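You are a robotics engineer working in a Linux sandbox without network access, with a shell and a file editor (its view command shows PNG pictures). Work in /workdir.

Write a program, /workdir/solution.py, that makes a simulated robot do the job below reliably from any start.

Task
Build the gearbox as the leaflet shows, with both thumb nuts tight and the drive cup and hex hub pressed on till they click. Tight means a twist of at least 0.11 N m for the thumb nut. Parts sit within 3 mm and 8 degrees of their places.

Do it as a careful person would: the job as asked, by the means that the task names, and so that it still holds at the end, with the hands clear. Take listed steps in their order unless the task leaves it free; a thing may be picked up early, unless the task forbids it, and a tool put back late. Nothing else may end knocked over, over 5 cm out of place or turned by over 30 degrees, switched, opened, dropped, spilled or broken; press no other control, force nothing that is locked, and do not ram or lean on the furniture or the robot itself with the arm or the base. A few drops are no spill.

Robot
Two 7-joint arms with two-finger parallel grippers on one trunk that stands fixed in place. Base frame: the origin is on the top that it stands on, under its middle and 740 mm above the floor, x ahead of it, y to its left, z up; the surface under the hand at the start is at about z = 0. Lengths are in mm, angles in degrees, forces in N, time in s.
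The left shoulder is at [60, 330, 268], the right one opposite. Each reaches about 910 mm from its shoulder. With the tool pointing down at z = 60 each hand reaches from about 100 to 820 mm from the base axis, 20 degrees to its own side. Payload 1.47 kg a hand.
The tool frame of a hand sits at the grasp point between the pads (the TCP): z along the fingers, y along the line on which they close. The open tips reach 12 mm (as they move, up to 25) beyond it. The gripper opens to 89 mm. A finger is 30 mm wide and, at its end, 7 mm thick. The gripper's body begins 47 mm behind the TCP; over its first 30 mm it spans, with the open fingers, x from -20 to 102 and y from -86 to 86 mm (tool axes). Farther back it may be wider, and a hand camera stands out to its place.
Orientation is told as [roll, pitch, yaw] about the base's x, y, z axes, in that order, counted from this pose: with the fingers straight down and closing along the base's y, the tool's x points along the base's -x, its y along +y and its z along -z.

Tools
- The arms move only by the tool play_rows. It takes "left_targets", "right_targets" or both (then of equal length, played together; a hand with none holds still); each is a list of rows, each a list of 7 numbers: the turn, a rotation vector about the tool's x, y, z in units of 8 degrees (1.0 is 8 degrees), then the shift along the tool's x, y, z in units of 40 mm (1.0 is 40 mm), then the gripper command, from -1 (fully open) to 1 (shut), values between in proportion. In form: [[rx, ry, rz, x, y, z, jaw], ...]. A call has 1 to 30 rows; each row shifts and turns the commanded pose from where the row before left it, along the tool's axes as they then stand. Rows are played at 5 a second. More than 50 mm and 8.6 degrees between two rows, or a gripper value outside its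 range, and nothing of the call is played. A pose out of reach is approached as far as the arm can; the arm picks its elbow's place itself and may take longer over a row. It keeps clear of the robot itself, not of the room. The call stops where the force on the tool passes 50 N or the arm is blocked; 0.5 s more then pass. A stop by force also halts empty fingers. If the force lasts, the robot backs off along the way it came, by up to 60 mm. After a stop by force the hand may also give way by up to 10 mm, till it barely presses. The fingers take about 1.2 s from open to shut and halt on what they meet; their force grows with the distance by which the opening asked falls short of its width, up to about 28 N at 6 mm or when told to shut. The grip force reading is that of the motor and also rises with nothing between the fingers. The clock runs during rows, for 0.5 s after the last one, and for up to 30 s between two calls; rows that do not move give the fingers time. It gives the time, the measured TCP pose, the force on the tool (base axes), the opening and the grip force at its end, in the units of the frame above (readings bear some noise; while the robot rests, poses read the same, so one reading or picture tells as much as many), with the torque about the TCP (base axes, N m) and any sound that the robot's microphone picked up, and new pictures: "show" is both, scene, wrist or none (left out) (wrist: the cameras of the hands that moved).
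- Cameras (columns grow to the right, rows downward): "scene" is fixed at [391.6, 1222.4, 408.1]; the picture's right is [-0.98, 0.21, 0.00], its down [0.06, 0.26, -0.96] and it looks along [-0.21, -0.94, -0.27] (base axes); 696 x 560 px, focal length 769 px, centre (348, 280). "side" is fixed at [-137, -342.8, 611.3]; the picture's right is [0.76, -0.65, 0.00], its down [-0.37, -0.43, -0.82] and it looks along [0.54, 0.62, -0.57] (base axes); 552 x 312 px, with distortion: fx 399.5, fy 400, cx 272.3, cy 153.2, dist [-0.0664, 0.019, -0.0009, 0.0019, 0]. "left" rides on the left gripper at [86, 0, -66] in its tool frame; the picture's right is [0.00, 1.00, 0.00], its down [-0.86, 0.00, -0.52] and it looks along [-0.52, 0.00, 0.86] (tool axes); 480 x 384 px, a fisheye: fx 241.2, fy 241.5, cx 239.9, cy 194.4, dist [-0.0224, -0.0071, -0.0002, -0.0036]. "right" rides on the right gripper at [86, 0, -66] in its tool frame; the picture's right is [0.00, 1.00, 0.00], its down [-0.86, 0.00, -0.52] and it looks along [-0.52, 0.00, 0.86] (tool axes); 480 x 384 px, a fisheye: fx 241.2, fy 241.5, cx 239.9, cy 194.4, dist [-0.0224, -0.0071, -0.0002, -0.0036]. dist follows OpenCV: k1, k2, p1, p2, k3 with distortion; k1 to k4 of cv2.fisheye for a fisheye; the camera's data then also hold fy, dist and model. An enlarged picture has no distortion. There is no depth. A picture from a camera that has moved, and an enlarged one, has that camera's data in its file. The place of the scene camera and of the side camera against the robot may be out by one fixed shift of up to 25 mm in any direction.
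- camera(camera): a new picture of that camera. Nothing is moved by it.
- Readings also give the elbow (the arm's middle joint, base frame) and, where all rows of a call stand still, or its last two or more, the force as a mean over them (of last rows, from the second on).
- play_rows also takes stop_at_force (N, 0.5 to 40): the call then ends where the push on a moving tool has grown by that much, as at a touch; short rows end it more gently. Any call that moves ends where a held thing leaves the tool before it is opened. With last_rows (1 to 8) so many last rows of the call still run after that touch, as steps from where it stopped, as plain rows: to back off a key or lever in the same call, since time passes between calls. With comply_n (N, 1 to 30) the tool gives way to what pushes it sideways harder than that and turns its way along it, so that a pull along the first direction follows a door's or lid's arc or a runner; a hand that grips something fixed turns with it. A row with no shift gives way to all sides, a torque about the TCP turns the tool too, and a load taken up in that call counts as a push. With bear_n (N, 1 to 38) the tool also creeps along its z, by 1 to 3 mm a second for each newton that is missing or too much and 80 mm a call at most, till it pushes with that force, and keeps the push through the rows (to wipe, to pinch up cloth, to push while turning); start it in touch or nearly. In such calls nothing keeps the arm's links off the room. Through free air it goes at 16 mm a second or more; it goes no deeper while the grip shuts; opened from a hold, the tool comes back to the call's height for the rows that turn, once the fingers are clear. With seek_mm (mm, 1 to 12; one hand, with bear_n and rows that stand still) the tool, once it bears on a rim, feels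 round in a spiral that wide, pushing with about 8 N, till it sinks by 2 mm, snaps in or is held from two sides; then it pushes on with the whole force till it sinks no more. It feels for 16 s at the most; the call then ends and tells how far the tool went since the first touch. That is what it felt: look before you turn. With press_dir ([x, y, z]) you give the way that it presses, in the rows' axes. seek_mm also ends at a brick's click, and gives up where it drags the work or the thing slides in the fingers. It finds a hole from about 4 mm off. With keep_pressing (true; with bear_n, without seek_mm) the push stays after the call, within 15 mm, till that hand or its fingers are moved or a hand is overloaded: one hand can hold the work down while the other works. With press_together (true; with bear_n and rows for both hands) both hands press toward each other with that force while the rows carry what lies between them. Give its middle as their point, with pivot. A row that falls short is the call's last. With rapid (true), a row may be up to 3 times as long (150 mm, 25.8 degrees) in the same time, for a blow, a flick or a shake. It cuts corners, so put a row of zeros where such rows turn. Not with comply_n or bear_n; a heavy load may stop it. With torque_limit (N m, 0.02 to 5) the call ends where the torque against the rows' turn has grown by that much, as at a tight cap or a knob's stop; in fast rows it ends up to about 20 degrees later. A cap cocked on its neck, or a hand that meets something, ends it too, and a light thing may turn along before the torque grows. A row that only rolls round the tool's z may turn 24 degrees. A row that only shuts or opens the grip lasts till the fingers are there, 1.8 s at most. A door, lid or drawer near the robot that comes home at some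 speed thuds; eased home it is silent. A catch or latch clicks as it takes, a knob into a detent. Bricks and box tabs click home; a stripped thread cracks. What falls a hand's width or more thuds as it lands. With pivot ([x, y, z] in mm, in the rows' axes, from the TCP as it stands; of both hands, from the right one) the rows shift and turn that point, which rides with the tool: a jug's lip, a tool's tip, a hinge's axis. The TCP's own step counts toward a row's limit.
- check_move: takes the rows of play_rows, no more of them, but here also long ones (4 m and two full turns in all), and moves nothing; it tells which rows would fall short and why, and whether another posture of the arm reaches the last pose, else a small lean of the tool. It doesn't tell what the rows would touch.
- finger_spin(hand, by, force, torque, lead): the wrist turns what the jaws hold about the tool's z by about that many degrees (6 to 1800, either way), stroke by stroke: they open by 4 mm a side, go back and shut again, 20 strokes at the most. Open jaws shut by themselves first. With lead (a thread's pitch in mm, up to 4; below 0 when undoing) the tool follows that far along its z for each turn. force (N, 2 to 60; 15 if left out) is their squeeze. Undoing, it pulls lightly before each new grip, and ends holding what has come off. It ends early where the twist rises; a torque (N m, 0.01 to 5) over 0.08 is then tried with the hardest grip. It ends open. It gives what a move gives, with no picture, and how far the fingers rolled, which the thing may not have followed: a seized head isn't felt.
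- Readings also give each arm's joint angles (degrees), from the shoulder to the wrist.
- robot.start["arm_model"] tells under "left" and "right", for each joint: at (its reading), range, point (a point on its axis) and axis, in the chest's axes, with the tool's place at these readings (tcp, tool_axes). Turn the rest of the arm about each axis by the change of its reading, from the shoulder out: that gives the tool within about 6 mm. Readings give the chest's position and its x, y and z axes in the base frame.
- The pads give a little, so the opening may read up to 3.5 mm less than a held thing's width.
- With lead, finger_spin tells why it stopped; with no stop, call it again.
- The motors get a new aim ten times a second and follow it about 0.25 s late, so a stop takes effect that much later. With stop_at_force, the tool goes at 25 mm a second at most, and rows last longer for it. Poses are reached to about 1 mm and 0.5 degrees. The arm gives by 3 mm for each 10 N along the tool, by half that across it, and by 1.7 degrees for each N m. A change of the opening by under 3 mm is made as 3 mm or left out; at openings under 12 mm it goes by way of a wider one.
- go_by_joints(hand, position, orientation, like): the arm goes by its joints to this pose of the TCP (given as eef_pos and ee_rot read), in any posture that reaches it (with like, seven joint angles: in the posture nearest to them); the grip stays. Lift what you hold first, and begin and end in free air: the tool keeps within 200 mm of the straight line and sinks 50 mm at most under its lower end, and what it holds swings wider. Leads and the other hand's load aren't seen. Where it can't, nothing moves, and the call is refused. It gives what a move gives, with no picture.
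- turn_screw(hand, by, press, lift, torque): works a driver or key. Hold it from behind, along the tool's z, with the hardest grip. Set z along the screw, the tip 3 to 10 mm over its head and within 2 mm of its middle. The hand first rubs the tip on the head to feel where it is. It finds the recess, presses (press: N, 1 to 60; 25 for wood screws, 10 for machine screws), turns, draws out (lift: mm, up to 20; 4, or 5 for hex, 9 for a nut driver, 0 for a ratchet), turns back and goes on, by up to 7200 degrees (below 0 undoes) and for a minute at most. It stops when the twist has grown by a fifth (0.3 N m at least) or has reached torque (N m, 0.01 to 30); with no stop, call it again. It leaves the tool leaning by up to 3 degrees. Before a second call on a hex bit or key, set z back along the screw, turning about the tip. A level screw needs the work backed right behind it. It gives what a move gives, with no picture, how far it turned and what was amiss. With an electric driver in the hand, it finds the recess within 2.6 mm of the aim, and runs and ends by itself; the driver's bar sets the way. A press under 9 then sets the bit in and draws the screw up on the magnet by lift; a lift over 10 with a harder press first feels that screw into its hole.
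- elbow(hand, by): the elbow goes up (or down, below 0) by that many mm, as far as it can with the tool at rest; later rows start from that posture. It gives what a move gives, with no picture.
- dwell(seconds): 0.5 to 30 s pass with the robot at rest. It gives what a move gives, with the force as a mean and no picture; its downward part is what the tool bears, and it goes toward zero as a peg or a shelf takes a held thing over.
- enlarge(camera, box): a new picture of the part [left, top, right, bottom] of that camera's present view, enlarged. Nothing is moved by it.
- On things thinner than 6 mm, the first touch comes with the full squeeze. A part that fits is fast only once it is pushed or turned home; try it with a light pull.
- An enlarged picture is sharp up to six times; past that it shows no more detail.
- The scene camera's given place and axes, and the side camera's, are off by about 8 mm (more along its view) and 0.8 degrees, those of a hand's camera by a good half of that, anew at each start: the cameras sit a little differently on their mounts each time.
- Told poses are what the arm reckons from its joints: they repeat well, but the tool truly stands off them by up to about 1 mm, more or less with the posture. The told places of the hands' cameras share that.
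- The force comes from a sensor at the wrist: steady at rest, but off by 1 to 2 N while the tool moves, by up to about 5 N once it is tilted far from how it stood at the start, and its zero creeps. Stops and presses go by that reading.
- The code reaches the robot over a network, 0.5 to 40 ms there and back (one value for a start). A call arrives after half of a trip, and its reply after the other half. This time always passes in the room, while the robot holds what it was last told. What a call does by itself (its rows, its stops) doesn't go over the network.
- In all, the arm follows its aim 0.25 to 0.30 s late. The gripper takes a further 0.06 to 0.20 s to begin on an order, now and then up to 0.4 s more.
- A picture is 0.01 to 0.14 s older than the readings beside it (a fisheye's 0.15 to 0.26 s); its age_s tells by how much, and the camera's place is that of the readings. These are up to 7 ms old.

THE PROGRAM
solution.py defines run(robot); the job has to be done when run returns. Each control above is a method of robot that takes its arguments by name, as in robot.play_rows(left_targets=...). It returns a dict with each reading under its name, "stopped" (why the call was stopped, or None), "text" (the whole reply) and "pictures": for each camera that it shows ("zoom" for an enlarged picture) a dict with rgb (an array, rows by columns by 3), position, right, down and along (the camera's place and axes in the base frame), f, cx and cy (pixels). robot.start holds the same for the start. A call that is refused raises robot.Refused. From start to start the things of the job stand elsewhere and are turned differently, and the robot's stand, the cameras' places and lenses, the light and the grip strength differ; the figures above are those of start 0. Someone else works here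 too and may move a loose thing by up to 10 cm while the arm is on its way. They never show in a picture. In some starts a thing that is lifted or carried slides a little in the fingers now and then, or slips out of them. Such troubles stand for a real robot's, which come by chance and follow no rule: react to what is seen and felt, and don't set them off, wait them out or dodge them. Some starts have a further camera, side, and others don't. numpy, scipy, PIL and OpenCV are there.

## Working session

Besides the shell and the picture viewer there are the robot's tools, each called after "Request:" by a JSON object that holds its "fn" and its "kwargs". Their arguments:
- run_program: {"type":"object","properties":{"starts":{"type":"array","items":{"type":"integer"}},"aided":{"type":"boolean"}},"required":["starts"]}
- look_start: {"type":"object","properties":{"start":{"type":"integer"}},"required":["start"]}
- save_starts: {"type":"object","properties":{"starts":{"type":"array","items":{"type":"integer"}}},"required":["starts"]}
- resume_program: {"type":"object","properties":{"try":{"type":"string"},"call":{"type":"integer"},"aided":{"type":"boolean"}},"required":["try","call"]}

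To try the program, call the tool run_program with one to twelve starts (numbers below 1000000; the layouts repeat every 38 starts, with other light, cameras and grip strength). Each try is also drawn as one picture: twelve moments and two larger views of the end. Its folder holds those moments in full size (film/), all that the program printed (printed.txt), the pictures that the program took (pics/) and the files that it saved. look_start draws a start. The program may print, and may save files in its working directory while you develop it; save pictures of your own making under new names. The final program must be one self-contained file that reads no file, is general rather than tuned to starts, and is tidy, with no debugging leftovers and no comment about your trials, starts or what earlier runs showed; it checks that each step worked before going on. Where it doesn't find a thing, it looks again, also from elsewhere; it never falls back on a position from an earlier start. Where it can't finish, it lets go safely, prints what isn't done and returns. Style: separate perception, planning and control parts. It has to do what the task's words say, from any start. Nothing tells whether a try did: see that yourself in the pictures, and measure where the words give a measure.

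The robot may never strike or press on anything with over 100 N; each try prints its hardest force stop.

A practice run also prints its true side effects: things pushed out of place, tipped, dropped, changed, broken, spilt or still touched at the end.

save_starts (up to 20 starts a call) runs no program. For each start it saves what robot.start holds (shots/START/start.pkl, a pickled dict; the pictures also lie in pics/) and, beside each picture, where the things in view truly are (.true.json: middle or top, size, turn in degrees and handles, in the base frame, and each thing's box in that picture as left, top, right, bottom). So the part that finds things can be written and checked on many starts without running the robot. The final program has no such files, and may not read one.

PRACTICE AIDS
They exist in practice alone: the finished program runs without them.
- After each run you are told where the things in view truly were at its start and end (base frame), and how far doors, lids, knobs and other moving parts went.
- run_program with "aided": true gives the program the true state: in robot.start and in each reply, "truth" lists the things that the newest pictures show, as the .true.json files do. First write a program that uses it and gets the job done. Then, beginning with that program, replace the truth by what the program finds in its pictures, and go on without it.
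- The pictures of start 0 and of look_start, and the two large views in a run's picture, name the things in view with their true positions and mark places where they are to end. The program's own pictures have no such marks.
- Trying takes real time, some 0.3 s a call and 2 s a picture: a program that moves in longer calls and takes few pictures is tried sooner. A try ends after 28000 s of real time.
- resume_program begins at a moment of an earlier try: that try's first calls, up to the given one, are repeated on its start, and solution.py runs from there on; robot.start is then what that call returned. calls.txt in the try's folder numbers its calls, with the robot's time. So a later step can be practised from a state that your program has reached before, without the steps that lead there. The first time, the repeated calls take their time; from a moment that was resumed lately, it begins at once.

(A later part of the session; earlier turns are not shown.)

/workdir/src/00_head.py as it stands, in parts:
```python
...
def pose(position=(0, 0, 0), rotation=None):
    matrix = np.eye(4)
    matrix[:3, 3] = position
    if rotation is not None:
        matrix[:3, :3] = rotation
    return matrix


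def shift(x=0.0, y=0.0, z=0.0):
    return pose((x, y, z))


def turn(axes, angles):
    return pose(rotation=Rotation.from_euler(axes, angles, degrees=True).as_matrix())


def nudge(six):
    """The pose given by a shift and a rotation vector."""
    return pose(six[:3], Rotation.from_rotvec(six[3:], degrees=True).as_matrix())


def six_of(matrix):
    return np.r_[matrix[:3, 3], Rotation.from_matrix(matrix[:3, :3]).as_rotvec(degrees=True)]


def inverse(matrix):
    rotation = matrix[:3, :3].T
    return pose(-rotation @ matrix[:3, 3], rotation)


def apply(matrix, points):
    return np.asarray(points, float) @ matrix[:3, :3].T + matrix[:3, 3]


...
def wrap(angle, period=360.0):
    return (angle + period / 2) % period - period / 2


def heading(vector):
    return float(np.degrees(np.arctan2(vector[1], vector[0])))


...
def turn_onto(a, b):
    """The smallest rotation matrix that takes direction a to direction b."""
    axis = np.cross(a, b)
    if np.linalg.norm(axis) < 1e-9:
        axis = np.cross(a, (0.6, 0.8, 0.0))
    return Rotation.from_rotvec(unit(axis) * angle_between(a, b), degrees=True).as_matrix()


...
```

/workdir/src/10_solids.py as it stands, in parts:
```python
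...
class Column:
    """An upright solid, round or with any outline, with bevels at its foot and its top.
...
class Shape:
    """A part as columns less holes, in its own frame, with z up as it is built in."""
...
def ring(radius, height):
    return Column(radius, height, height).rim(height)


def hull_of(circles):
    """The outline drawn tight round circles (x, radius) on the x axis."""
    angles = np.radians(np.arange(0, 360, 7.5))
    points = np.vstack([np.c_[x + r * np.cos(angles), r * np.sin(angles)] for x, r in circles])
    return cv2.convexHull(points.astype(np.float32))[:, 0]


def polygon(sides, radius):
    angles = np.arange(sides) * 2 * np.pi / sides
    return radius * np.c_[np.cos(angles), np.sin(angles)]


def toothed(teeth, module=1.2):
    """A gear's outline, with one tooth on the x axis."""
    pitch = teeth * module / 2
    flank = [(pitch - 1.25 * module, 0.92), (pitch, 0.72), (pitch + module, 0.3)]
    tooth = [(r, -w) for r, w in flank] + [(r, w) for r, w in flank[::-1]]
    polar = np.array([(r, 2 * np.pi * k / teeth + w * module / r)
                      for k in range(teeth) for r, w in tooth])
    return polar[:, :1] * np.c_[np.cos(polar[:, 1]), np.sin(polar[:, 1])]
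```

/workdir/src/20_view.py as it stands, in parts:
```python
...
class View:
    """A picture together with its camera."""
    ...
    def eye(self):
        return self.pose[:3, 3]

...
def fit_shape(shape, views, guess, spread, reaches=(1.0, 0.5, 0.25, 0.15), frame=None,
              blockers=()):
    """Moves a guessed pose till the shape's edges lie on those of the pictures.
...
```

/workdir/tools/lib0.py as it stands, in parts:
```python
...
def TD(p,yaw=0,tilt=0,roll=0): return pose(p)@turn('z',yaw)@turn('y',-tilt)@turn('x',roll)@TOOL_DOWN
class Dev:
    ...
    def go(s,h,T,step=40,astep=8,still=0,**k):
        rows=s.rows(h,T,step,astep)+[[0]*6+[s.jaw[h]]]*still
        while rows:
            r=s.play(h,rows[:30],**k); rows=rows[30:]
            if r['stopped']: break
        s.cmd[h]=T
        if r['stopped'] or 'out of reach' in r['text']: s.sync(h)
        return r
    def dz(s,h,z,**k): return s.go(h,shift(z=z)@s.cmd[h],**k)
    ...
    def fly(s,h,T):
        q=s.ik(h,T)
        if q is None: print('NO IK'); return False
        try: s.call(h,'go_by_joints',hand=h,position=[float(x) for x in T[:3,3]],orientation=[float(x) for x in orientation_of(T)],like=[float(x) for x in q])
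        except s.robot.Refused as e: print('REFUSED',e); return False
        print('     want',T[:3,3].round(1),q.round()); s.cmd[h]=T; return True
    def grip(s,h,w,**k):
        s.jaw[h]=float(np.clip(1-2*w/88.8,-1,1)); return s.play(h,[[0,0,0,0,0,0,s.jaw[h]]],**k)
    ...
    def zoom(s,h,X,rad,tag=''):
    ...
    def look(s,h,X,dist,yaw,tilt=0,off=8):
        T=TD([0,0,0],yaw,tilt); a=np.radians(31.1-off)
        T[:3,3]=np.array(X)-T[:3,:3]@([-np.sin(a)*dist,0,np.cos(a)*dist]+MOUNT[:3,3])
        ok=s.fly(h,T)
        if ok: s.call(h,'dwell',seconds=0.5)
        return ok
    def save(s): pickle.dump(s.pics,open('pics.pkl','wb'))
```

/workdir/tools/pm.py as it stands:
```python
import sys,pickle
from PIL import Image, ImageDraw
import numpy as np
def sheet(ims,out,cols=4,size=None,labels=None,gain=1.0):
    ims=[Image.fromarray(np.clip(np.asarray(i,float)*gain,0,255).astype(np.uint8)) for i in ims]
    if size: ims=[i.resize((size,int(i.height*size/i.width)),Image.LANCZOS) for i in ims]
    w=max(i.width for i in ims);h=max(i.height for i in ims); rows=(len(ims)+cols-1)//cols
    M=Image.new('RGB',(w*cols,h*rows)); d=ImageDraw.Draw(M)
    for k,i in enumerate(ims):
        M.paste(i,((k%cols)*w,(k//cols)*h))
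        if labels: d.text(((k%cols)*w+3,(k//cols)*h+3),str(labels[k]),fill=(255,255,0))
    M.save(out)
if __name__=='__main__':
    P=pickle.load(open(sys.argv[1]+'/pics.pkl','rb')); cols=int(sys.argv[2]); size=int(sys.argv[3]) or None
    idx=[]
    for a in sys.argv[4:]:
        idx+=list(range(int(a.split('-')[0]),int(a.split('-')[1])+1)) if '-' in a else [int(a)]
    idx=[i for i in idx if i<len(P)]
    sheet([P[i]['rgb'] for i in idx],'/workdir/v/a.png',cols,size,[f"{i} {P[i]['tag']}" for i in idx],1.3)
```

View /workdir/v/a.png

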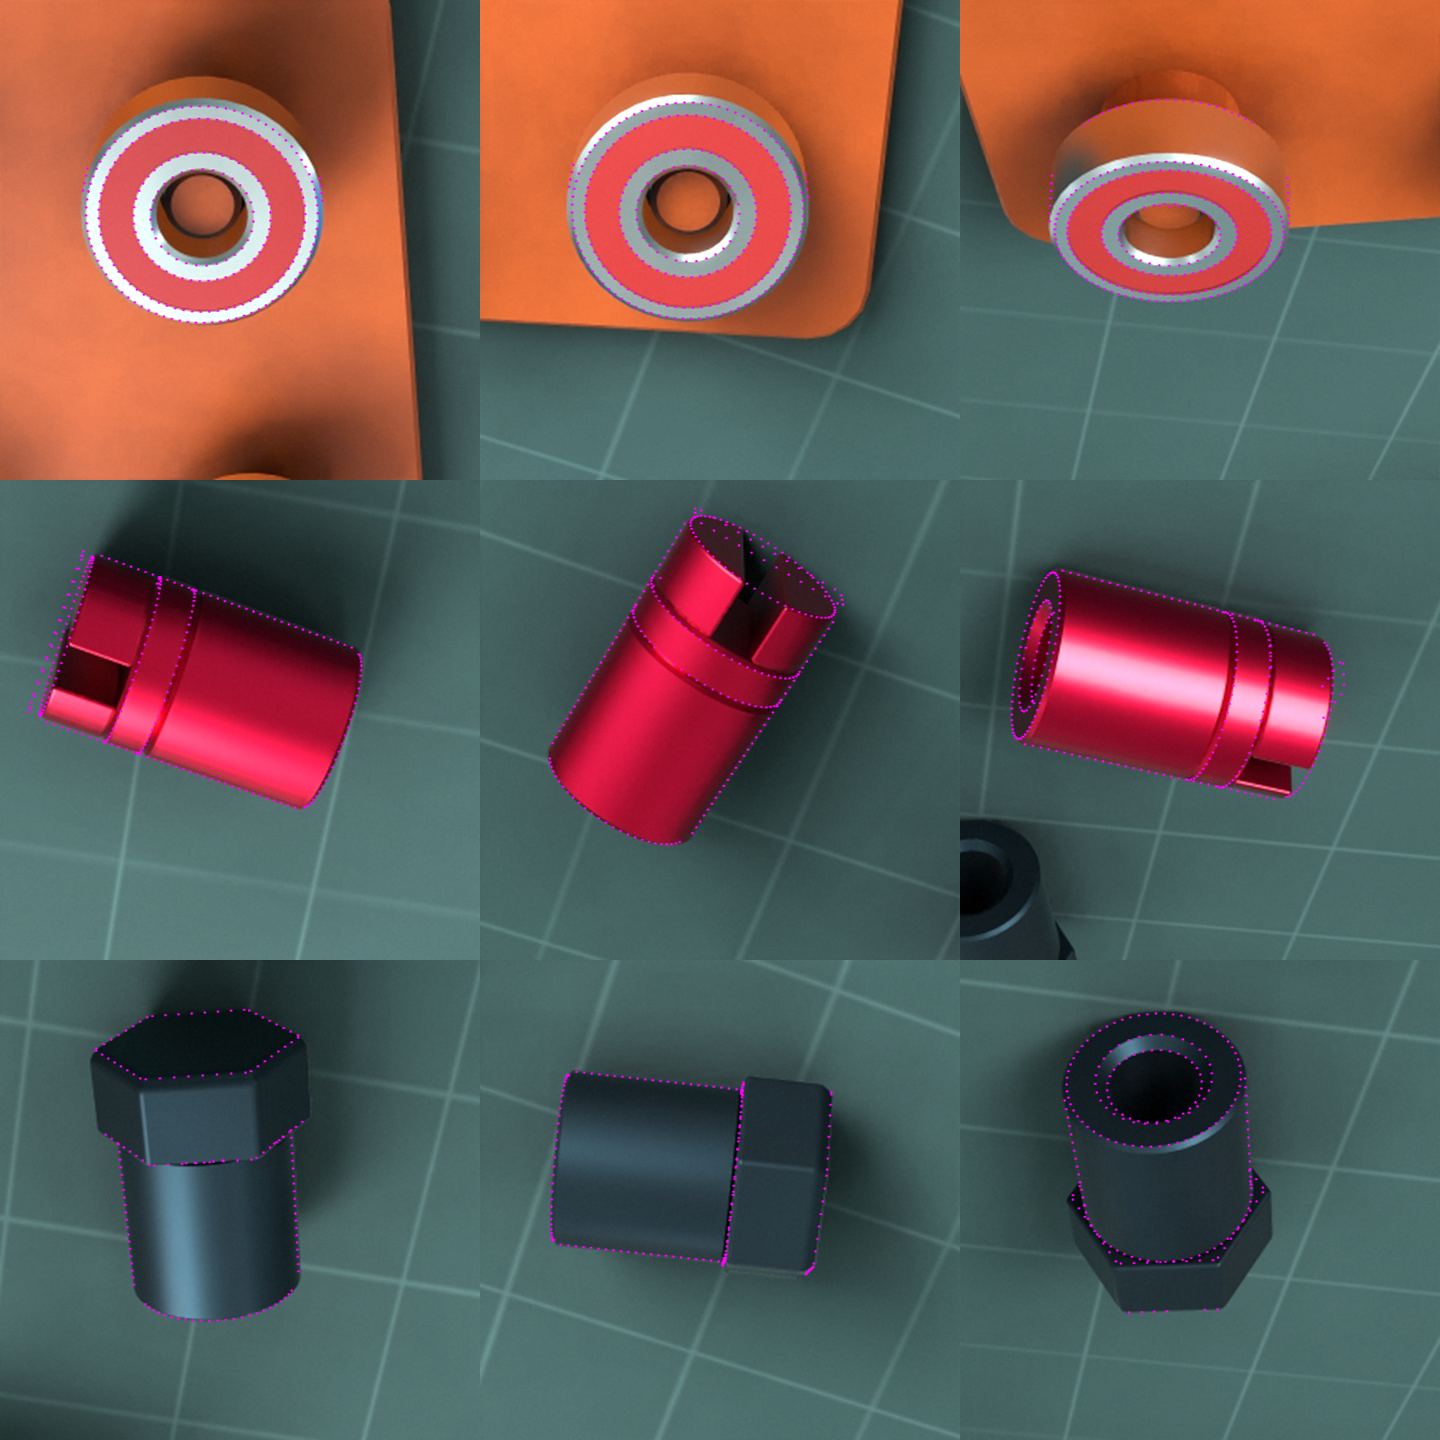

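```bash
cd /workdir && python - <<'EOF'
import re
s=open('src/10_solids.py').read()
s=s[:s.index('def toothed')]+'''def box(x, y):
    return np.array([(-x, -y), (x, -y), (x, y), (-x, y)], float)


def toothed(teeth, module=1.25):
    """A gear's outline, with one tooth on the x axis."""
    pitch = teeth * module / 2
    flank = [(pitch - 1.25 * module, 0.9), (pitch, 0.72), (pitch + 0.95 * module, 0.3)]
    tooth = [(r, -w) for r, w in flank] + [(r, w) for r, w in flank[::-1]]
    polar = np.array([(r, 2 * np.pi * k / teeth + w * module / r)
                      for k in range(teeth) for r, w in tooth])
    return polar[:, :1] * np.c_[np.cos(polar[:, 1]), np.sin(polar[:, 1])]


'''
open('src/10_solids.py','w').write(s)
open('src/15_kit.py','w').write('''AXES = (-31.25, 0.0, 31.25)
STUDS = (-60.0, 66.1)
OUTLINE = hull_of([(-50.95, 18.1), (0.1, 28.15), (31.3, 29.15), (58.4, 17.0)])


def gear(name, length, *wheels):
    return Shape(name, [Column(4, 0, length, (1, 1)), Column(6, 6.5, 27.1)]
                 + [Column(toothed(teeth), foot, top) for teeth, foot, top in wheels])


BASE = Shape("base", [Column(OUTLINE, 0, 10, (0, 0.5))]
             + [Column(2.45, 10, 53.9, (0, 0.95), (x, 0)) for x in STUDS],
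             [Column(11.16, 5, 10, (0, 0.8), (x, 0)) for x in AXES])
COVER = Shape("cover", [Column(OUTLINE, 0, 33, (0, 0.5))],
              [Column(11.2, 27.1, 33, (0, 0.8), (x, 0)) for x in AXES]
              + [Column(5.1, 25.2, 28, at=(x, 0)) for x in AXES]
              + [Column(2.8, 25.2, 33, (0, 0.85), (x, 0)) for x in STUDS]
              + [Column(hull_of([(-50.95, 15.1), (0.1, 25.15), (31.3, 26.15), (58.4, 14.0)]),
                        -0.01, 25.21)])
INPUT = gear("input gear", 55, (16, 8.4, 16.4))
CLUSTER = gear("cluster gear", 42, (34, 8.4, 16.4), (14, 16.4, 25.4))
OUTPUT = gear("output gear", 55, (36, 17.4, 25.4))
BEARING = Shape("bearing", [Column(11, 0, 7, (0.5, 0.5))], [Column(4, 0, 7, (0.7, 0.7))],
                [ring(r, z) for r in (6.25, 9.35) for z in (0, 7)])
NUT = Shape("thumb nut", [Column(5.3, 0, 4), Column(8.8, 4, 13, (0.4, 0.4))],
            [Column(2.6, 0, 13, (0.9, 0.9))])
CUP = Shape("drive cup", [Column(7.9, 0, 26, (0.3, 0.3))], [Column(4.14, 0, 12, (0.9, 0))],
            [ring(7.9, z) for z in (16.4, 19.7)])
HUB = Shape("hex hub", [Column(7.9, 0, 16, (0.3, 0)), Column(polygon(6, 9.75), 16, 24, (0.5, 0.5))],
            [Column(4.14, 0, 12, (0.9, 0))])
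FINGER = Shape("finger", [Column(box(16, 3.5), 0, 42, at=(0, 3.5)),
                          Column(box(8, 3.5), 8.5, 50, at=(0, 10))])


def tip_reach(width):
    """How far the fingertips stand beyond the TCP at this opening."""
    return float(np.sqrt(55.0 ** 2 - (width / 2 - 8.9) ** 2) - 30.04)


def fingers(tool, width):
    """Both fingers, each as a shape with its pose."""
    return [(FINGER, tool @ turn("z", side) @ shift(0, -width / 2, tip_reach(width)) @ turn("x", 180))
            for side in (0, 180)]


''')
EOF
cat > tools/lib1.py <<'EOF'
np.set_printoptions(suppress=True,precision=2,linewidth=200)
CORR={'right':nudge(np.array([2.92,1.57,3.46,-0.4146,-0.039,0.382])+np.r_[0,.34,-.56,0,0,0]),'left':np.eye(4)}
def upright(P): return pose(P[:3,3])@turn('z',heading(P[:3,0]))
class Ex(Dev):
    def meas(s,h,shape,guess,spread,tag='',frame=None,block=(),rad=None,reaches=(1.5,.8,.4,.2,.15),spins=(0,),view=None,centre=None):
        if view is None:
            p=s.zoom(h,apply(guess,shape.middle) if centre is None else centre,rad or max(22,shape.size*1.15),tag); view=View(p,CORR[h])
        bl=fingers(s.pose(h),s.r[h+'_grip_width'])+list(block); t=time.time()
        f=max((fit_shape(shape,[view],guess@turn('z',a),spread,reaches,frame,bl) for a in spins),key=lambda f:f.score)
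        print(f'   FIT {shape.name} {f.score:.2f} n={f.count}',six_of(f.pose),'moved',six_of(inverse(guess)@f.pose),round(time.time()-t,2))
        s.pics[-1].setdefault('fits',[]).append((shape.name,f.pose,view.pose,[(b.name,P) for b,P in bl])); s.view=view
        return f.pose
    def servo(s,h,T,n=3,tol=.15):
        for i in range(n):
            err=T@inverse(s.pose(h)); e=six_of(inverse(s.pose(h))@T); print('   err',e)
            if np.linalg.norm(e[:3])<tol and np.linalg.norm(e[3:])<.15: break
            s.go(h,err@s.cmd[h],still=2)
    def pick(s,h,shape,guess,yaw,tip,w,spins=(0,),at=(0,0),hover=22,spread=(2,2,.5,.2,.2,5)):
        s.grip(h,w+14); c=apply(guess,[*at,0]); top=guess[2,3]+shape.height
        s.fly(h,TD([*c[:2],max(top+hover+25,110)],yaw)); s.go(h,TD([*c[:2],top+hover+25],yaw),still=2)
        P=s.meas(h,shape,guess,spread,'pick',spins=spins,reaches=(2.5,1.5,.8,.4,.2,.15)); c=apply(P,[*at,0])
        if shape is COVER: yaw=yaw+wrap(heading(P[:3,0])-yaw,180)
        s.go(h,TD([*c[:2],top+hover+25],yaw)); T=TD([*c[:2],P[2,3]+tip+tip_reach(w)],yaw)
        s.go(h,T,step=15,still=2); s.servo(h,T,2,.3)
        s.grip(h,0); s.held=inverse(s.pose(h))@P; s.shape=shape; s.w=w
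        s.dz(h,max(30,95-tip),step=20)
    def hover(s,h,goal,z):
        return shift(z=z)@goal@inverse(s.held)
    def inhand(s,h,spins=(0,)):
        T=s.pose(h); P=s.meas(h,s.shape,T@s.held,(1,.5,1,.5,2,1),'held',frame=T@shift(z=20),spins=spins); s.held=inverse(T)@P
    def align(s,h,goal):
        """tool pose that puts held on goal with the least turn"""
        T=s.pose(h); P=T@s.held
        if s.shape is COVER: return goal@inverse(s.held)
        return pose(goal[:3,3],turn_onto(P[:3,2],goal[:3,2])@P[:3,:3])@inverse(s.held)
    def down(s,h,z,force=4,step=1.5): return s.go(h,shift(z=-z)@s.cmd[h],step=step,stop_at_force=force)
    def truth(s):
        r=s.robot.camera(camera='scene')
        for t in r.get('truth') or []:
            if t['name']!='leaflet': print('    T',t['name'],t['centre'],t['yaw'],t['tilt'],t['foot_top_z'],{k:v for k,v in t.items() if k not in('name','centre','yaw','tilt','foot_top_z','size','box')} or '')
EOF
cat > /tmp/main.py <<'EOF'
def run(robot):
    d=Ex(robot); h='right'
    try: job(d,h)
    finally: d.save()
def job(d,h):
    B=pose([225.4,-90.5,0])@turn('z',-171); yaw=9+180
    d.look(h,[222,-91,10],180,yaw)
    B=d.meas(h,BASE,B,(2,2,.5,.2,.2,2),'base',reaches=(3,1.5,.8,.4,.2))
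    inb=[]
    def put(goal,hov,depth,force=4,opening=6):
        nonlocal B
        d.fly(h,TD([*(B@goal)[:2,3],150],yaw))
        d.go(h,shift(z=hov)@d.align(h,B@goal),step=25,still=2)
        d.inhand(h)
        B=d.meas(h,BASE,B,(1,1,.5,.2,.2,1),'base',block=[(d.shape,d.pose(h)@d.held)]+[(a,B@b) for a,b in inb],rad=55,centre=apply(B,[goal[0,3]*.5+20,0,15]))
        T=d.align(h,B@goal)
        d.go(h,shift(z=depth+3)@T,step=10,still=2); d.servo(h,shift(z=depth+3)@T)
        d.down(h,depth+5,force)
        print('   AT',six_of(inverse(B@goal)@d.pose(h)@d.held))
        d.zoom(h,(B@goal)[:3,3],35,'in')
        d.grip(h,d.w+opening); d.dz(h,70,step=20,still=1); inb.append((d.shape,goal))
        d.zoom(h,(B@goal)[:3,3],50,'after')
    for x,xy in zip(AXES,((325,44),(313,84),(365,56))):
        d.pick(h,BEARING,pose([*xy,13]),yaw-8,3,22)
        put(shift(x,0,5),16,5)
    d.truth()
    for x,sh,xy,tip,n in zip(AXES,(INPUT,CLUSTER,OUTPUT),((325,-223),(478,-115),(389,-299)),(40,30,40),(16,34,36)):
        d.pick(h,sh,pose([*xy,0]),yaw,tip,8,spins=np.arange(3)*120/n)
        put(shift(x,0,5.5),22,11,opening=10)
    d.truth()
EOF
cat src/00_head.py src/10_solids.py src/15_kit.py src/20_view.py src/40_kin.py tools/lib0.py tools/lib1.py /tmp/main.py > solution.py; python -c "import solution"
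```

```text
(no output)
```

Request:
{"fn": "run_program", "kwargs": {"starts": [9], "aided": true}}

```text
start 9: the program ran to its end; ended at 160 s after 149 calls; force stops 0; side effects: none; picture: runs/009_start9/film.png
truly, at the start (base frame, mm): gearbox base middle [222.0, -91.0, 27.0], turned -171.0 degrees; skate bearing middle [301.0, 124.0, 17.0], turned -73.0 degrees; skate bearing middle [313.0, 84.0, 17.0], turned -73.0 degrees; skate bearing middle [325.0, 44.0, 17.0], turned -73.0 degrees; skate bearing middle [341.0, 136.0, 17.0], turned -73.0 degrees; skate bearing middle [353.0, 96.0, 17.0], turned -73.0 degrees; skate bearing middle [365.0, 56.0, 17.0], turned -73.0 degrees; input gear middle [325.0, -223.0, 28.0], turned -73.0 degrees; cluster gear middle [478.0, -115.0, 21.0], turned -44.0 degrees; output gear middle [389.0, -299.0, 28.0], turned 9.0 degrees; gearbox cover middle [176.0, 76.0, 16.0], turned 126.0 degrees; thumb nut middle [328.0, -327.0, 7.0], turned 175.0 degrees; thumb nut middle [174.0, -298.0, 7.0], turned 23.0 degrees; drive cup middle [380.0, -44.0, 8.0], turned -11.0 degrees; hex hub middle [367.0, -92.0, 8.0], turned 14.0 degrees; leaflet middle [630.0, -69.0, 133.0], turned -90.0 degrees
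truly, at the end (base frame, mm): gearbox base middle [225.0, -90.0, 27.0], turned -171.0 degrees; skate bearing middle [301.0, 124.0, 17.0], turned -74.0 degrees; skate bearing middle [228.0, -89.0, 9.0], turned -66.0 degrees; skate bearing middle [259.0, -84.0, 9.0], turned -67.0 degrees; skate bearing middle [341.0, 136.0, 17.0], turned -74.0 degrees; skate bearing middle [353.0, 95.0, 17.0], turned -74.0 degrees; skate bearing middle [197.0, -95.0, 9.0], turned -66.0 degrees; input gear middle [259.0, -84.0, 33.0], turned -73.0 degrees; cluster gear middle [228.0, -89.0, 26.0], turned -44.0 degrees; output gear middle [197.0, -95.0, 33.0], turned 9.0 degrees; gearbox cover middle [176.0, 76.0, 16.0], turned 126.0 degrees; thumb nut middle [328.0, -327.0, 7.0], turned 175.0 degrees; thumb nut middle [174.0, -298.0, 7.0], turned 23.0 degrees; drive cup middle [380.0, -44.0, 8.0], turned -11.0 degrees; hex hub middle [367.0, -92.0, 8.0], turned 14.0 degrees; gear rack middle [245.0, -255.0, 6.0], turned -90.0 degrees
6
 play_r t=149.8 (1.2) r [196.7, -95.1, 84.6] [-0.3, 0.0, -171.0] F [0.25, 0.5, -0.49] T [-0.08, 0.01, 0.01] w 8.0 27.8 q   
   err [ 0.15 -0.25 -0.16 -0.27  0.05 -0.  ]
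 play_r t=151.0 (1.0) r [197.1, -93.9, 85.2] [0.1, -0.1, -171.0] F [0.18, 0.29, -0.26] T [-0.02, 0.03, 0.01] w 8.0 28.2 q   
   err [-0.43  0.87  0.44  0.13  0.15  0.  ]
 play_r t=152.1 (1.0) r [196.6, -95.0, 85.1] [0.3, 0.4, -171.0] F [0.25, -0.04, -0.16] T [0.0, 0.03, 0.0] w 8.0 28.3 q   
   err [ 0.23 -0.14  0.34  0.33 -0.35 -0.  ]
 play_r t=153.3 (1.1) r [196.9, -95.2, 84.8] [-0.3, 0.0, -171.0] F [0.0, 0.04, -0.22] T [0.0, 0.0, 0.0] w 8.0 27.9 q   
 play_r t=156.1 (3.1) r [196.9, -95.1, 70.0] [-0.3, 0.0, -171.0] F [0.1, 0.4, 0.6] T [-0.09, 0.01, 0.01] w 8.0 28.3 q  STOP:stopped in row 11 (right hand): the force on the tool changed by as much as was asked; the commanded pose now lies on the row's line, as far along as the tool got ["stopped in row 11 (right hand): the force on the tool changed by as much as was asked; the commanded pose now lies on the row's line, as far along as the tool got"]
 dwell t=157.1 (1.9) r [197.0, -95.1, 70.0] [-0.3, 0.0, -171.0] F [0.06, 0.21, 0.36] T [-0.09, 0.02, 0.01] w 8.0 27.8 q   
   AT [ -0.09  -0.    -0.76  -0.11   0.39 169.92]
  pic 29 in 1020.8
 play_r t=158.3 (1.3) r [197.0, -95.1, 70.0] [-0.3, 0.0, -171.0] F [0.13, 0.27, 0.01] T [-0.09, 0.01, 0.02] w 17.6 0.0 q   
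 play_r t=159.9 (1.1) r [196.9, -94.9, 140.2] [-0.3, 0.0, -171.0] F [0.4, 0.1, -0.2] T [-0.03, 0.05, 0.01] w 17.6 0.0 q   
  pic 30 after 973.4
    T gearbox base [225.0, -90.0, 27.0] -171.0 0 [0.0, 54.0] 
    T skate bearing [301.0, 124.0, 17.0] -74.0 0 [13.0, 20.0] 
    T skate bearing [228.0, -89.0, 9.0] -66.0 0 [5.0, 12.0] 
    T skate bearing [259.0, -84.0, 9.0] -67.0 0 [5.0, 12.0] 
    T skate bearing [341.0, 136.0, 17.0] -74.0 0 [13.0, 20.0] 
    T skate bearing [353.0, 95.0, 17.0] -74.0 0 [13.0, 20.0] 
    T skate bearing [197.0, -95.0, 9.0] -66.0 0 [5.0, 12.0] 
    T input gear [259.0, -84.0, 33.0] -73.0 0 [5.0, 60.0] 
    T cluster gear [228.0, -89.0, 26.0] -44.0 0 [5.0, 47.0] 
    T output gear [197.0, -95.0, 33.0] 9.0 0 [5.0, 60.0] 
    T gearbox cover [176.0, 76.0, 16.0] 126.0 0 [0.0, 33.0] 
    T thumb nut [328.0, -327.0, 7.0] 175.0 0 [0.0, 13.0] 
    T thumb nut [174.0, -298.0, 7.0] 23.0 0 [0.0, 13.0] 
    T drive cup [380.0, -44.0, 8.0] -11.0 90 [0.0, 16.0] 
    T hex hub [367.0, -92.0, 8.0] 14.0 88 [0.0, 17.0] 
    T gear rack [245.0, -255.0, 6.0] -90.0 0 [0.0, 11.0]
```

```bash
cd /workdir && cut -c1-190 runs/009_start9/printed.txt | head -150; python tools/pm.py runs/009_start9 6 260 0-30
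```

```text
 go_by_ t=3.2 (2.4) r [206.4, -93.8, 109.5] [0.2, -0.1, -171.1] F [-0.1, -0.2, -0.1] T [0.03, -0.02, 0.0] w 88.8 0.0 q [57, -28, 2, 164, 1, 44, 49]  
     want [206.5 -93.5 109.9] [ 58. -28.   0. 164.  -0.  43.  49.]
 dwell t=4.3 (0.5) r [206.4, -93.6, 109.6] [0.2, -0.2, -171.2] F [-0.43, -0.37, -0.15] T [0.04, -0.09, 0.0] w 88.8 0.1 q   
  pic 0 base 322.4
   FIT base 0.65 n=1160 [ 225.44  -90.64    0.45   -0.03    0.04 -170.66] moved [-0.02  0.14  0.45 -0.03 -0.02  0.34] 0.06
 play_r t=5.9 (0.9) r [206.4, -93.6, 109.6] [0.2, -0.2, -171.2] F [-0.46, -0.43, -0.2] T [0.05, -0.07, 0.0] w 36.0 0.0 q   
 go_by_ t=7.5 (1.5) r [325.2, 44.4, 109.8] [-0.1, -0.2, -179.0] F [0.1, -0.1, 0.2] T [0.0, 0.0, 0.0] w 36.0 0.1 q [53, 8, 2, 129, 0, 44, 54]  
     want [325.  44. 110.] [ 55.   7.   0. 129.  -0.  44.  54.]
 play_r t=8.9 (0.8) r [325.0, 43.8, 67.0] [-0.1, -0.1, -179.0] F [0.25, 0.23, -0.32] T [-0.01, 0.01, 0.0] w 36.0 0.1 q   
  pic 1 pick 1529.4
   FIT bearing 0.86 n=292 [325.6   43.49  13.09   0.     0.02  -0.  ] moved [ 0.6  -0.51  0.09  0.    0.02 -0.  ] 0.01
 play_r t=9.7 (0.5) r [325.9, 43.6, 67.0] [-0.2, -0.1, -179.0] F [0.3, -0.1, 0.0] T [0.01, 0.04, 0.0] w 36.0 0.0 q   
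 play_r t=11.0 (0.8) r [325.9, 43.6, 41.1] [-0.2, -0.1, -179.0] F [-0.18, 0.09, -0.24] T [0.03, -0.05, 0.01] w 36.0 0.1 q   
   err [-0.3   0.11  0.09 -0.2   0.1  -0.  ]
 play_r t=12.2 (1.0) r [325.8, 43.7, 41.1] [0.4, 0.3, -179.0] F [-0.24, 0.05, 0.13] T [-0.01, -0.02, 0.0] w 36.0 0.1 q   
   err [-0.2   0.21  0.09  0.4  -0.3  -0.  ]
 play_r t=13.4 (0.7) r [325.1, 43.2, 41.0] [-0.2, -0.1, -179.0] F [-0.14, -0.11, 0.28] T [0.03, -0.02, 0.0] w 36.0 0.1 q   
 play_r t=14.7 (1.3) r [325.1, 43.2, 40.9] [-0.2, -0.1, -179.0] F [-0.11, -0.18, 0.36] T [0.01, -0.01, 0.0] w 21.2 27.8 q   
 play_r t=16.3 (1.6) r [324.8, 43.3, 133.0] [-0.1, -0.1, -179.0] F [-0.3, -0.3, -0.4] T [0.04, -0.04, 0.0] w 21.2 27.9 q   
 go_by_ t=17.6 (1.9) r [256.1, -86.3, 150.0] [-0.1, -0.2, -171.1] F [-0.7, -0.3, -0.4] T [0.04, -0.11, 0.0] w 21.2 28.2 q [50, -25, 1, 155, 1, 50, 42]  
     want [256.3 -85.6 150. ] [ 51. -25.   0. 155.  -0.  50.  42.]
 play_r t=19.6 (1.9) r [255.9, -86.6, 48.9] [-0.3, -0.2, -171.1] F [0.16, 0.3, -0.46] T [-0.02, -0.02, 0.01] w 21.2 28.4 q   
  pic 2 held 1254.8
   FIT bearing 0.73 n=283 [256.32 -86.74  20.96   0.29   0.28   7.88] moved [-0.06 -0.53 -0.13  0.21  0.14 -0.02] 0.02
  pic 3 base 526.6
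   FIT base 0.70 n=799 [ 225.41  -90.48    0.38   -0.02    0.04 -170.84] moved [ 0.01 -0.16 -0.07  0.01  0.01 -0.18] 0.07
 play_r t=20.9 (1.1) r [255.5, -85.6, 40.8] [0.0, 0.1, -171.1] F [0.07, 0.12, -0.47] T [-0.05, -0.01, 0.01] w 21.2 28.3 q   
   err [ 0.25 -0.33 -0.51  0.01 -0.05  0.  ]
 play_r t=22.1 (1.0) r [255.8, -84.6, 41.9] [0.0, 0.2, -171.1] F [-0.24, 0.08, -0.28] T [-0.03, -0.05, 0.0] w 21.2 28.4 q   
   err [-0.2   0.62  0.59  0.01 -0.15  0.  ]
 play_r t=23.2 (1.5) r [255.7, -85.6, 40.6] [0.0, 0.1, -171.1] F [-0.08, 0.29, 0.14] T [-0.07, -0.01, 0.0] w 21.2 28.3 q   
   err [ 0.06 -0.36 -0.71  0.01 -0.05  0.  ]
 play_r t=24.4 (1.0) r [255.8, -85.5, 41.8] [-0.2, -0.3, -171.1] F [-0.11, -0.08, -0.02] T [0.01, -0.02, -0.01] w 21.2 28.5 q   
 play_r t=26.3 (1.8) r [256.1, -85.2, 35.3] [-0.2, -0.3, -171.1] F [-0.1, -0.1, 0.5] T [0.02, 0.0, 0.0] w 21.2 27.7 q  STOP:stopped in row 7 (right hand): the force on the tool changed by as
 dwell t=27.3 (0.9) r [256.1, -85.2, 35.3] [-0.2, -0.3, -171.1] F [-0.13, -0.2, 0.42] T [0.02, 0.0, 0.0] w 21.2 28.1 q   
   AT [ -0.23  -0.07   1.99  -0.54   0.29 178.71]
  pic 4 in 790.0
 play_r t=28.9 (1.0) r [256.1, -85.2, 35.2] [-0.2, -0.3, -171.1] F [-0.07, -0.22, 0.17] T [0.01, 0.0, 0.0] w 27.6 0.0 q   
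 play_r t=30.4 (0.9) r [255.3, -84.7, 105.2] [-0.2, -0.3, -171.1] F [-0.3, -0.1, -0.3] T [0.0, -0.04, -0.02] w 27.6 0.0 q   
  pic 5 after 832.9
 play_r t=31.4 (0.6) r [255.3, -84.7, 105.2] [-0.2, -0.3, -171.1] F [-0.21, -0.07, -0.24] T [-0.01, -0.04, -0.01] w 35.6 0.2 q   
 go_by_ t=32.9 (1.0) r [313.2, 84.6, 109.8] [0.3, -0.2, -178.9] F [-0.2, 0.2, -0.4] T [-0.04, -0.04, 0.0] w 35.6 0.0 q [58, 12, 1, 122, 0, 46, 58]  
     want [313.  84. 110.] [ 59.  12.   0. 123.  -0.  45.  58.]
 play_r t=34.2 (1.3) r [312.8, 83.9, 67.2] [0.2, -0.1, -178.8] F [-0.16, 0.06, -0.47] T [0.0, -0.05, 0.0] w 35.6 0.1 q   
  pic 6 pick 1532.1
   FIT bearing 0.86 n=292 [313.37  83.93  13.03   0.     0.01  -0.  ] moved [ 0.37 -0.07  0.03  0.    0.01 -0.  ] 0.01
 play_r t=35.0 (0.5) r [313.7, 83.9, 66.9] [0.2, -0.1, -178.8] F [-0.6, -0.4, 0.0] T [0.05, -0.09, -0.01] w 35.6 0.0 q   
 play_r t=36.4 (0.8) r [313.6, 83.5, 40.9] [0.2, -0.1, -178.8] F [-0.27, 0.02, -0.15] T [0.02, -0.06, 0.0] w 35.6 0.0 q   
   err [-0.22 -0.43 -0.06  0.2   0.1   0.2 ]
 play_r t=37.6 (0.7) r [313.6, 84.5, 40.9] [-0.3, 0.0, -179.3] F [-0.07, -0.2, 0.11] T [0.02, 0.0, 0.01] w 35.6 0.1 q   
   err [-0.24  0.57 -0.06 -0.3  -0.   -0.3 ]
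 play_r t=38.7 (0.7) r [313.6, 83.5, 40.9] [0.2, -0.1, -178.8] F [0.35, -0.63, 0.15] T [0.06, 0.05, 0.0] w 35.6 0.0 q   
 play_r t=40.1 (1.8) r [313.6, 83.5, 40.9] [0.2, -0.1, -178.8] F [0.39, -0.61, 0.28] T [0.07, 0.07, 0.0] w 21.2 28.1 q   
 play_r t=41.7 (1.6) r [312.5, 83.5, 133.7] [0.2, -0.1, -178.8] F [-0.2, 0.0, 0.0] T [-0.01, -0.05, -0.01] w 21.2 27.9 q   
 go_by_ t=43.2 (1.6) r [225.4, -91.0, 149.6] [-0.2, -0.1, -171.2] F [0.1, -0.2, -0.3] T [-0.02, 0.02, -0.01] w 21.2 28.0 q [54, -30, 1, 159, 1, 52, 46]  
     want [225.4 -90.5 150. ] [ 55. -30.   0. 158.  -0.  52.  46.]
 play_r t=45.2 (1.9) r [225.4, -91.5, 48.9] [0.2, -0.3, -171.3] F [0.08, 0.09, -0.28] T [0.03, -0.03, 0.0] w 21.2 28.4 q   
  pic 7 held 1258.4
   FIT bearing 0.84 n=280 [225.13 -91.47  20.95   0.32   0.26   7.5 ] moved [ 0.06 -0.36 -0.09  0.34  0.03  0.01] 0.02
  pic 8 base 496.2
   FIT base 0.70 n=530 [ 225.78  -90.      0.3     0.03    0.08 -171.05] moved [-0.45 -0.42 -0.08 -0.02  0.03 -0.21] 0.06
 play_r t=46.4 (1.2) r [225.8, -90.4, 40.5] [0.4, 0.0, -171.2] F [-0.01, 0.21, -0.28] T [-0.02, -0.03, 0.0] w 21.2 27.9 q   
   err [ 0.18 -0.47 -0.75 -0.1  -0.04  0.1 ]
 play_r t=47.6 (1.0) r [225.9, -89.2, 41.6] [0.4, 0.0, -171.2] F [-0.21, 0.02, -0.05] T [0.0, -0.03, -0.01] w 21.2 28.1 q   
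   err [-0.11  0.7   0.35 -0.1  -0.04  0.1 ]
 play_r t=48.8 (1.1) r [225.6, -90.1, 41.4] [0.9, -0.1, -171.7] F [-0.19, 0.05, -0.22] T [-0.01, -0.03, -0.01] w 21.2 28.2 q   
   err [ 0.33 -0.15  0.15  0.4   0.07 -0.4 ]
 play_r t=49.9 (1.1) r [226.8, -90.7, 41.4] [0.4, 0.0, -171.2] F [-0.04, 0.14, -0.05] T [-0.03, -0.01, -0.01] w 21.2 28.3 q   
 play_r t=51.7 (2.1) r [226.4, -90.4, 35.1] [0.4, 0.0, -171.2] F [-0.4, -0.2, 0.6] T [0.03, -0.07, 0.0] w 21.2 27.8 q  STOP:stopped in row 6 (right hand): the force on the tool changed by as
 dwell t=52.7 (1.9) r [226.4, -90.3, 35.1] [0.4, 0.0, -171.2] F [-0.37, -0.14, 0.49] T [0.02, -0.05, 0.0] w 21.2 27.9 q   
   AT [ -0.45   0.42   1.85   0.06   0.15 178.65]
  pic 9 in 790.7
 play_r t=53.9 (1.2) r [226.4, -90.3, 35.0] [0.4, 0.0, -171.2] F [-0.34, -0.08, 0.21] T [0.0, -0.04, -0.01] w 27.6 0.1 q   
 play_r t=55.5 (1.0) r [226.0, -90.6, 105.4] [0.4, 0.1, -171.2] F [0.1, 0.1, -0.2] T [-0.01, 0.01, -0.01] w 27.6 0.1 q   
  pic 10 after 838.6
 play_r t=56.7 (0.7) r [226.3, -89.5, 105.5] [0.4, 0.0, -171.2] F [0.08, -0.04, -0.25] T [0.0, -0.01, 0.0] w 35.6 0.0 q   
 go_by_ t=58.4 (1.2) r [365.7, 56.4, 110.0] [0.0, -0.1, -179.0] F [-0.2, -0.1, 0.1] T [0.0, -0.04, 0.0] w 35.6 0.1 q [49, 13, 3, 121, -1, 46, 51]  
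     want [365.  56. 110.] [ 52.  13.   0. 121.  -0.  45.  51.]
 play_r t=59.8 (1.5) r [365.1, 55.8, 67.2] [0.0, 0.0, -179.0] F [0.05, -0.17, -0.18] T [0.03, -0.01, 0.0] w 35.6 0.1 q   
  pic 11 pick 1532.1
   FIT bearing 0.86 n=292 [365.69  55.55  12.94   0.     0.     0.  ] moved [ 0.69 -0.45 -0.06  0.    0.    0.  ] 0.01
 play_r t=60.5 (0.5) r [365.8, 55.9, 67.2] [0.0, 0.0, -179.0] F [-0.2, -0.4, -0.3] T [0.04, -0.03, 0.0] w 35.6 0.1 q   
 play_r t=61.9 (0.9) r [365.9, 55.1, 41.0] [0.0, 0.0, -179.0] F [-0.19, -0.04, -0.47] T [0.02, -0.03, 0.0] w 35.6 0.0 q   
   err [-0.2  -0.45  0.14  0.    0.   -0.  ]
 play_r t=63.1 (0.7) r [366.2, 56.1, 40.2] [0.0, 0.0, -179.0] F [-0.01, -0.26, -0.19] T [0.03, 0.0, 0.0] w 35.6 0.1 q   
   err [-0.51  0.54 -0.66  0.    0.   -0.  ]
 play_r t=64.2 (0.8) r [364.8, 55.2, 41.3] [0.0, 0.0, -179.0] F [-0.11, 0.29, -0.3] T [-0.06, 0.01, 0.0] w 35.6 0.0 q   
 play_r t=65.6 (1.8) r [364.8, 55.3, 41.3] [0.0, 0.0, -179.0] F [-0.08, 0.28, -0.34] T [-0.06, 0.0, 0.01] w 21.2 27.8 q   
 play_r t=67.7 (2.6) r [364.8, 54.8, 133.1] [0.0, 0.0, -179.0] F [-0.1, 0.0, 0.1] T [-0.01, -0.02, -0.02] w 21.2 27.7 q   
 go_by_ t=69.5 (2.0) r [195.0, -95.3, 150.0] [-0.1, 0.0, -170.7] F [0.2, 0.5, -0.4] T [-0.06, 0.03, 0.0] w 21.2 28.0 q [59, -36, 1, 162, 1, 54, 50]  
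     want [194.9 -94.9 150. ] [ 60. -35.   0. 162.  -0.  54.  51.]
 play_r t=71.5 (2.6) r [193.9, -95.6, 49.5] [-0.1, -0.1, -170.7] F [0.14, 0.59, -0.71] T [-0.07, -0.01, 0.0] w 21.2 27.6 q   
  pic 12 held 1262.1
   FIT bearing 0.87 n=280 [194.21 -95.74  21.45   0.03   0.1    8.27] moved [-0.56 -0.48  0.31 -0.06 -0.01 -0.03] 0.02
  pic 13 base 469.4
   FIT base 0.72 n=492 [ 226.61  -90.42    0.47    0.07    0.1  -170.92] moved [-0.75  0.55  0.18 -0.01  0.03  0.13] 0.06
 play_r t=72.7 (1.2) r [195.1, -95.8, 41.5] [-0.1, -0.1, -170.7] F [0.05, 0.42, -0.19] T [-0.03, -0.01, 0.0] w 21.2 28.3 q   
   err [ 0.35 -0.51  0.    0.02  0.15 -0.  ]
 play_r t=73.9 (1.1) r [195.4, -94.7, 41.5] [-0.1, -0.1, -170.7] F [-0.22, 0.2, -0.1] T [-0.02, -0.02, 0.0] w 21.2 27.7 q   
   err [-0.12  0.53  0.    0.02  0.15 -0.  ]
 play_r t=75.1 (1.1) r [195.1, -95.6, 41.2] [0.1, 0.4, -170.7] F [0.1, 0.35, -0.52] T [-0.08, 0.03, 0.01] w 21.2 28.0 q   
   err [ 0.32 -0.31 -0.29  0.22 -0.35  0.  ]
 play_r t=76.2 (1.7) r [195.2, -94.7, 41.4] [-0.5, 0.1, -170.7] F [0.09, 0.21, -0.37] T [-0.03, 0.01, 0.01] w 21.2 27.8 q   
 play_r t=78.1 (2.7) r [196.1, -95.1, 35.4] [-0.5, 0.1, -170.7] F [-0.2, -0.1, 0.1] T [0.0, -0.02, 0.0] w 21.2 27.9 q  STOP:stopped in row 7 (right hand): the force on the tool changed by as
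 dwell t=79.1 (2.0) r [196.2, -95.0, 35.4] [-0.5, 0.1, -170.7] F [-0.24, -0.16, 0.03] T [0.02, -0.02, 0.0] w 21.2 28.3 q   
   AT [ -0.89  -0.29   1.9    0.07   0.6  179.19]
  pic 14 in 791.4
 play_r t=80.3 (1.4) r [196.1, -95.0, 35.4] [-0.6, 0.1, -170.7] F [-0.24, -0.07, -0.12] T [0.02, -0.02, 0.0] w 27.6 0.1 q   
 play_r t=81.8 (1.6) r [195.8, -94.8, 105.5] [-0.6, 0.1, -170.7] F [0.0, 0.3, -0.2] T [-0.06, 0.01, 0.0] w 27.6 0.1 q   
  pic 15 after 839.4
    T gearbox base [224.0, -90.0, 27.0] -171.0 0 [0.0, 54.0] 
    T skate bearing [301.0, 124.0, 17.0] -74.0 0 [13.0, 20.0] 
    T skate bearing [227.0, -90.0, 9.0] -66.0 0 [5.0, 12.0] 
    T skate bearing [258.0, -85.0, 9.0] -66.0 0 [5.0, 12.0] 
    T skate bearing [341.0, 136.0, 17.0] -74.0 0 [13.0, 20.0] 
    T skate bearing [353.0, 95.0, 17.0] -74.0 0 [13.0, 20.0] 
    T skate bearing [196.0, -95.0, 9.0] -66.0 0 [5.0, 12.0] 
    T input gear [325.0, -223.0, 28.0] -73.0 0 [0.0, 55.0] 
    T cluster gear [478.0, -115.0, 21.0] -44.0 0 [0.0, 42.0] 
    T output gear [389.0, -299.0, 28.0] 9.0 0 [0.0, 55.0] 
    T gearbox cover [176.0, 76.0, 16.0] 126.0 0 [0.0, 33.0] 
    T thumb nut [328.0, -327.0, 7.0] 175.0 0 [0.0, 13.0] 
    T thumb nut [174.0, -298.0, 7.0] 23.0 0 [0.0, 13.0] 
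    T drive cup [380.0, -44.0, 8.0] -11.0 90 [0.0, 16.0] 
    T hex hub [367.0, -92.0, 8.0] 14.0 88 [0.0, 17.0] 
    T gear rack [245.0, -255.0, 6.0] -90.0 0 [0.0, 11.0] 
 play_r t=82.8 (0.7) r [195.8, -94.7, 105.5] [-0.6, 0.1, -170.7] F [-0.04, 0.25, -0.2] T [-0.05, -0.02, -0.01] w 22.4 0.1 q   
 go_by_ t=84.3 (1.4) r [325.3, -222.8, 109.6] [-0.2, -0.2, -170.7] F [0.2, 0.3, -0.5] T [-0.07, 0.02, 0.0] w 22.4 0.0 q [22, -26, 0, 163, 0, 43, 12]  
     want [ 325. -223.  110.] [ 22. -26.   0. 163.  -0.  43.  13.]
 play_r t=85.5 (0.8) r [324.6, -223.0, 102.3] [-0.1, -0.1, -170.7] F [-0.1, 0.21, -0.25] T [-0.03, -0.03, 0.0] w 22.4 0.0 q   
  pic 16 pick 1202.1
   FIT input gear 0.77 n=265 [ 324.7  -223.06    0.1    -0.     -0.     -5.85] moved [-0.3  -0.06  0.1  -0.   -0.   -5.85] 0.05
 play_r t=86.3 (0.6) r [324.6, -223.0, 102.4] [-0.1, -0.1, -170.7] F [-0.3, 0.2, -0.1] T [-0.04, -0.05, 0.0] w 22.4 0.1 q   
 play_r t=87.9 (1.1) r [324.2, -223.6, 64.3] [-0.1, -0.1, -170.7] F [0.07, 0.2, -0.39] T [-0.03, -0.01, 0.0] w 22.4 0.2 q   
   err [ 0.58 -0.45 -0.54 -0.1   0.1   0.3 ]
 play_r t=89.1 (1.4) r [325.5, -222.6, 65.3] [-0.1, -0.1, -171.2] F [-0.24, -0.3, 0.01] T [0.03, -0.06, 0.01] w 22.4 0.1 q   
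   err [-0.86  0.34  0.46 -0.1   0.1  -0.2 ]
 play_r t=90.2 (0.8) r [324.4, -222.4, 65.0] [0.1, 0.4, -171.2] F [-0.53, -0.15, 0.09] T [0.02, -0.09, 0.0] w 22.4 0.2 q   
 play_r t=91.6 (1.0) r [324.1, -222.6, 64.4] [0.1, 0.4, -171.2] F [-0.34, 0.02, 0.0] T [-0.03, -0.05, 0.01] w 8.0 27.7 q   
 play_r t=92.8 (1.1) r [324.3, -223.0, 119.9] [0.1, 0.4, -171.2] F [-0.4, 0.0, -0.4] T [-0.01, -0.06, 0.0] w 8.0 28.1 q   
 go_by_ t=94.1 (1.4) r [257.1, -85.0, 150.1] [0.2, 0.1, -170.8] F [0.0, -0.1, -0.3] T [-0.01, -0.02, -0.01] w 8.0 27.9 q [51, -25, 0, 154, 0, 50, 42]  
     want [257.5 -85.5 150. ] [ 51. -25.   0. 154.  -0.  50.  42.]
 play_r t=95.7 (2.1) r [257.1, -85.2, 92.4] [0.0, 0.5, -170.8] F [0.41, 0.33, -0.54] T [-0.02, 0.02, 0.01] w 8.0 27.8 q   
  pic 17 held 927.2
   FIT input gear 0.56 n=184 [257.69 -85.53  28.03   0.25  -0.04  -5.63] moved [-0.11 -0.01 -0.06  0.13  0.05 -0.18] 0.02
  pic 18 base 729.0
   FIT base 0.66 n=375 [ 227.64  -89.54    0.5     0.05    0.   -170.88] moved [-1.16 -0.71  0.02  0.06 -0.02  0.04] 0.07
 play_r t=97.0 (1.3) r [257.6, -83.9, 84.5] [0.0, 0.5, -170.8] F [-0.14, 0.1, -0.16] T [-0.01, -0.03, -0.01] w 8.0 27.7 q   
   err [ 0.31  0.14  0.12 -0.23 -0.06 -0.  ]
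 play_r t=98.1 (1.0) r [258.4, -83.9, 84.6] [0.5, 0.3, -170.8] F [-0.39, -0.15, -0.06] T [0.0, -0.06, 0.0] w 8.0 28.4 q   
```

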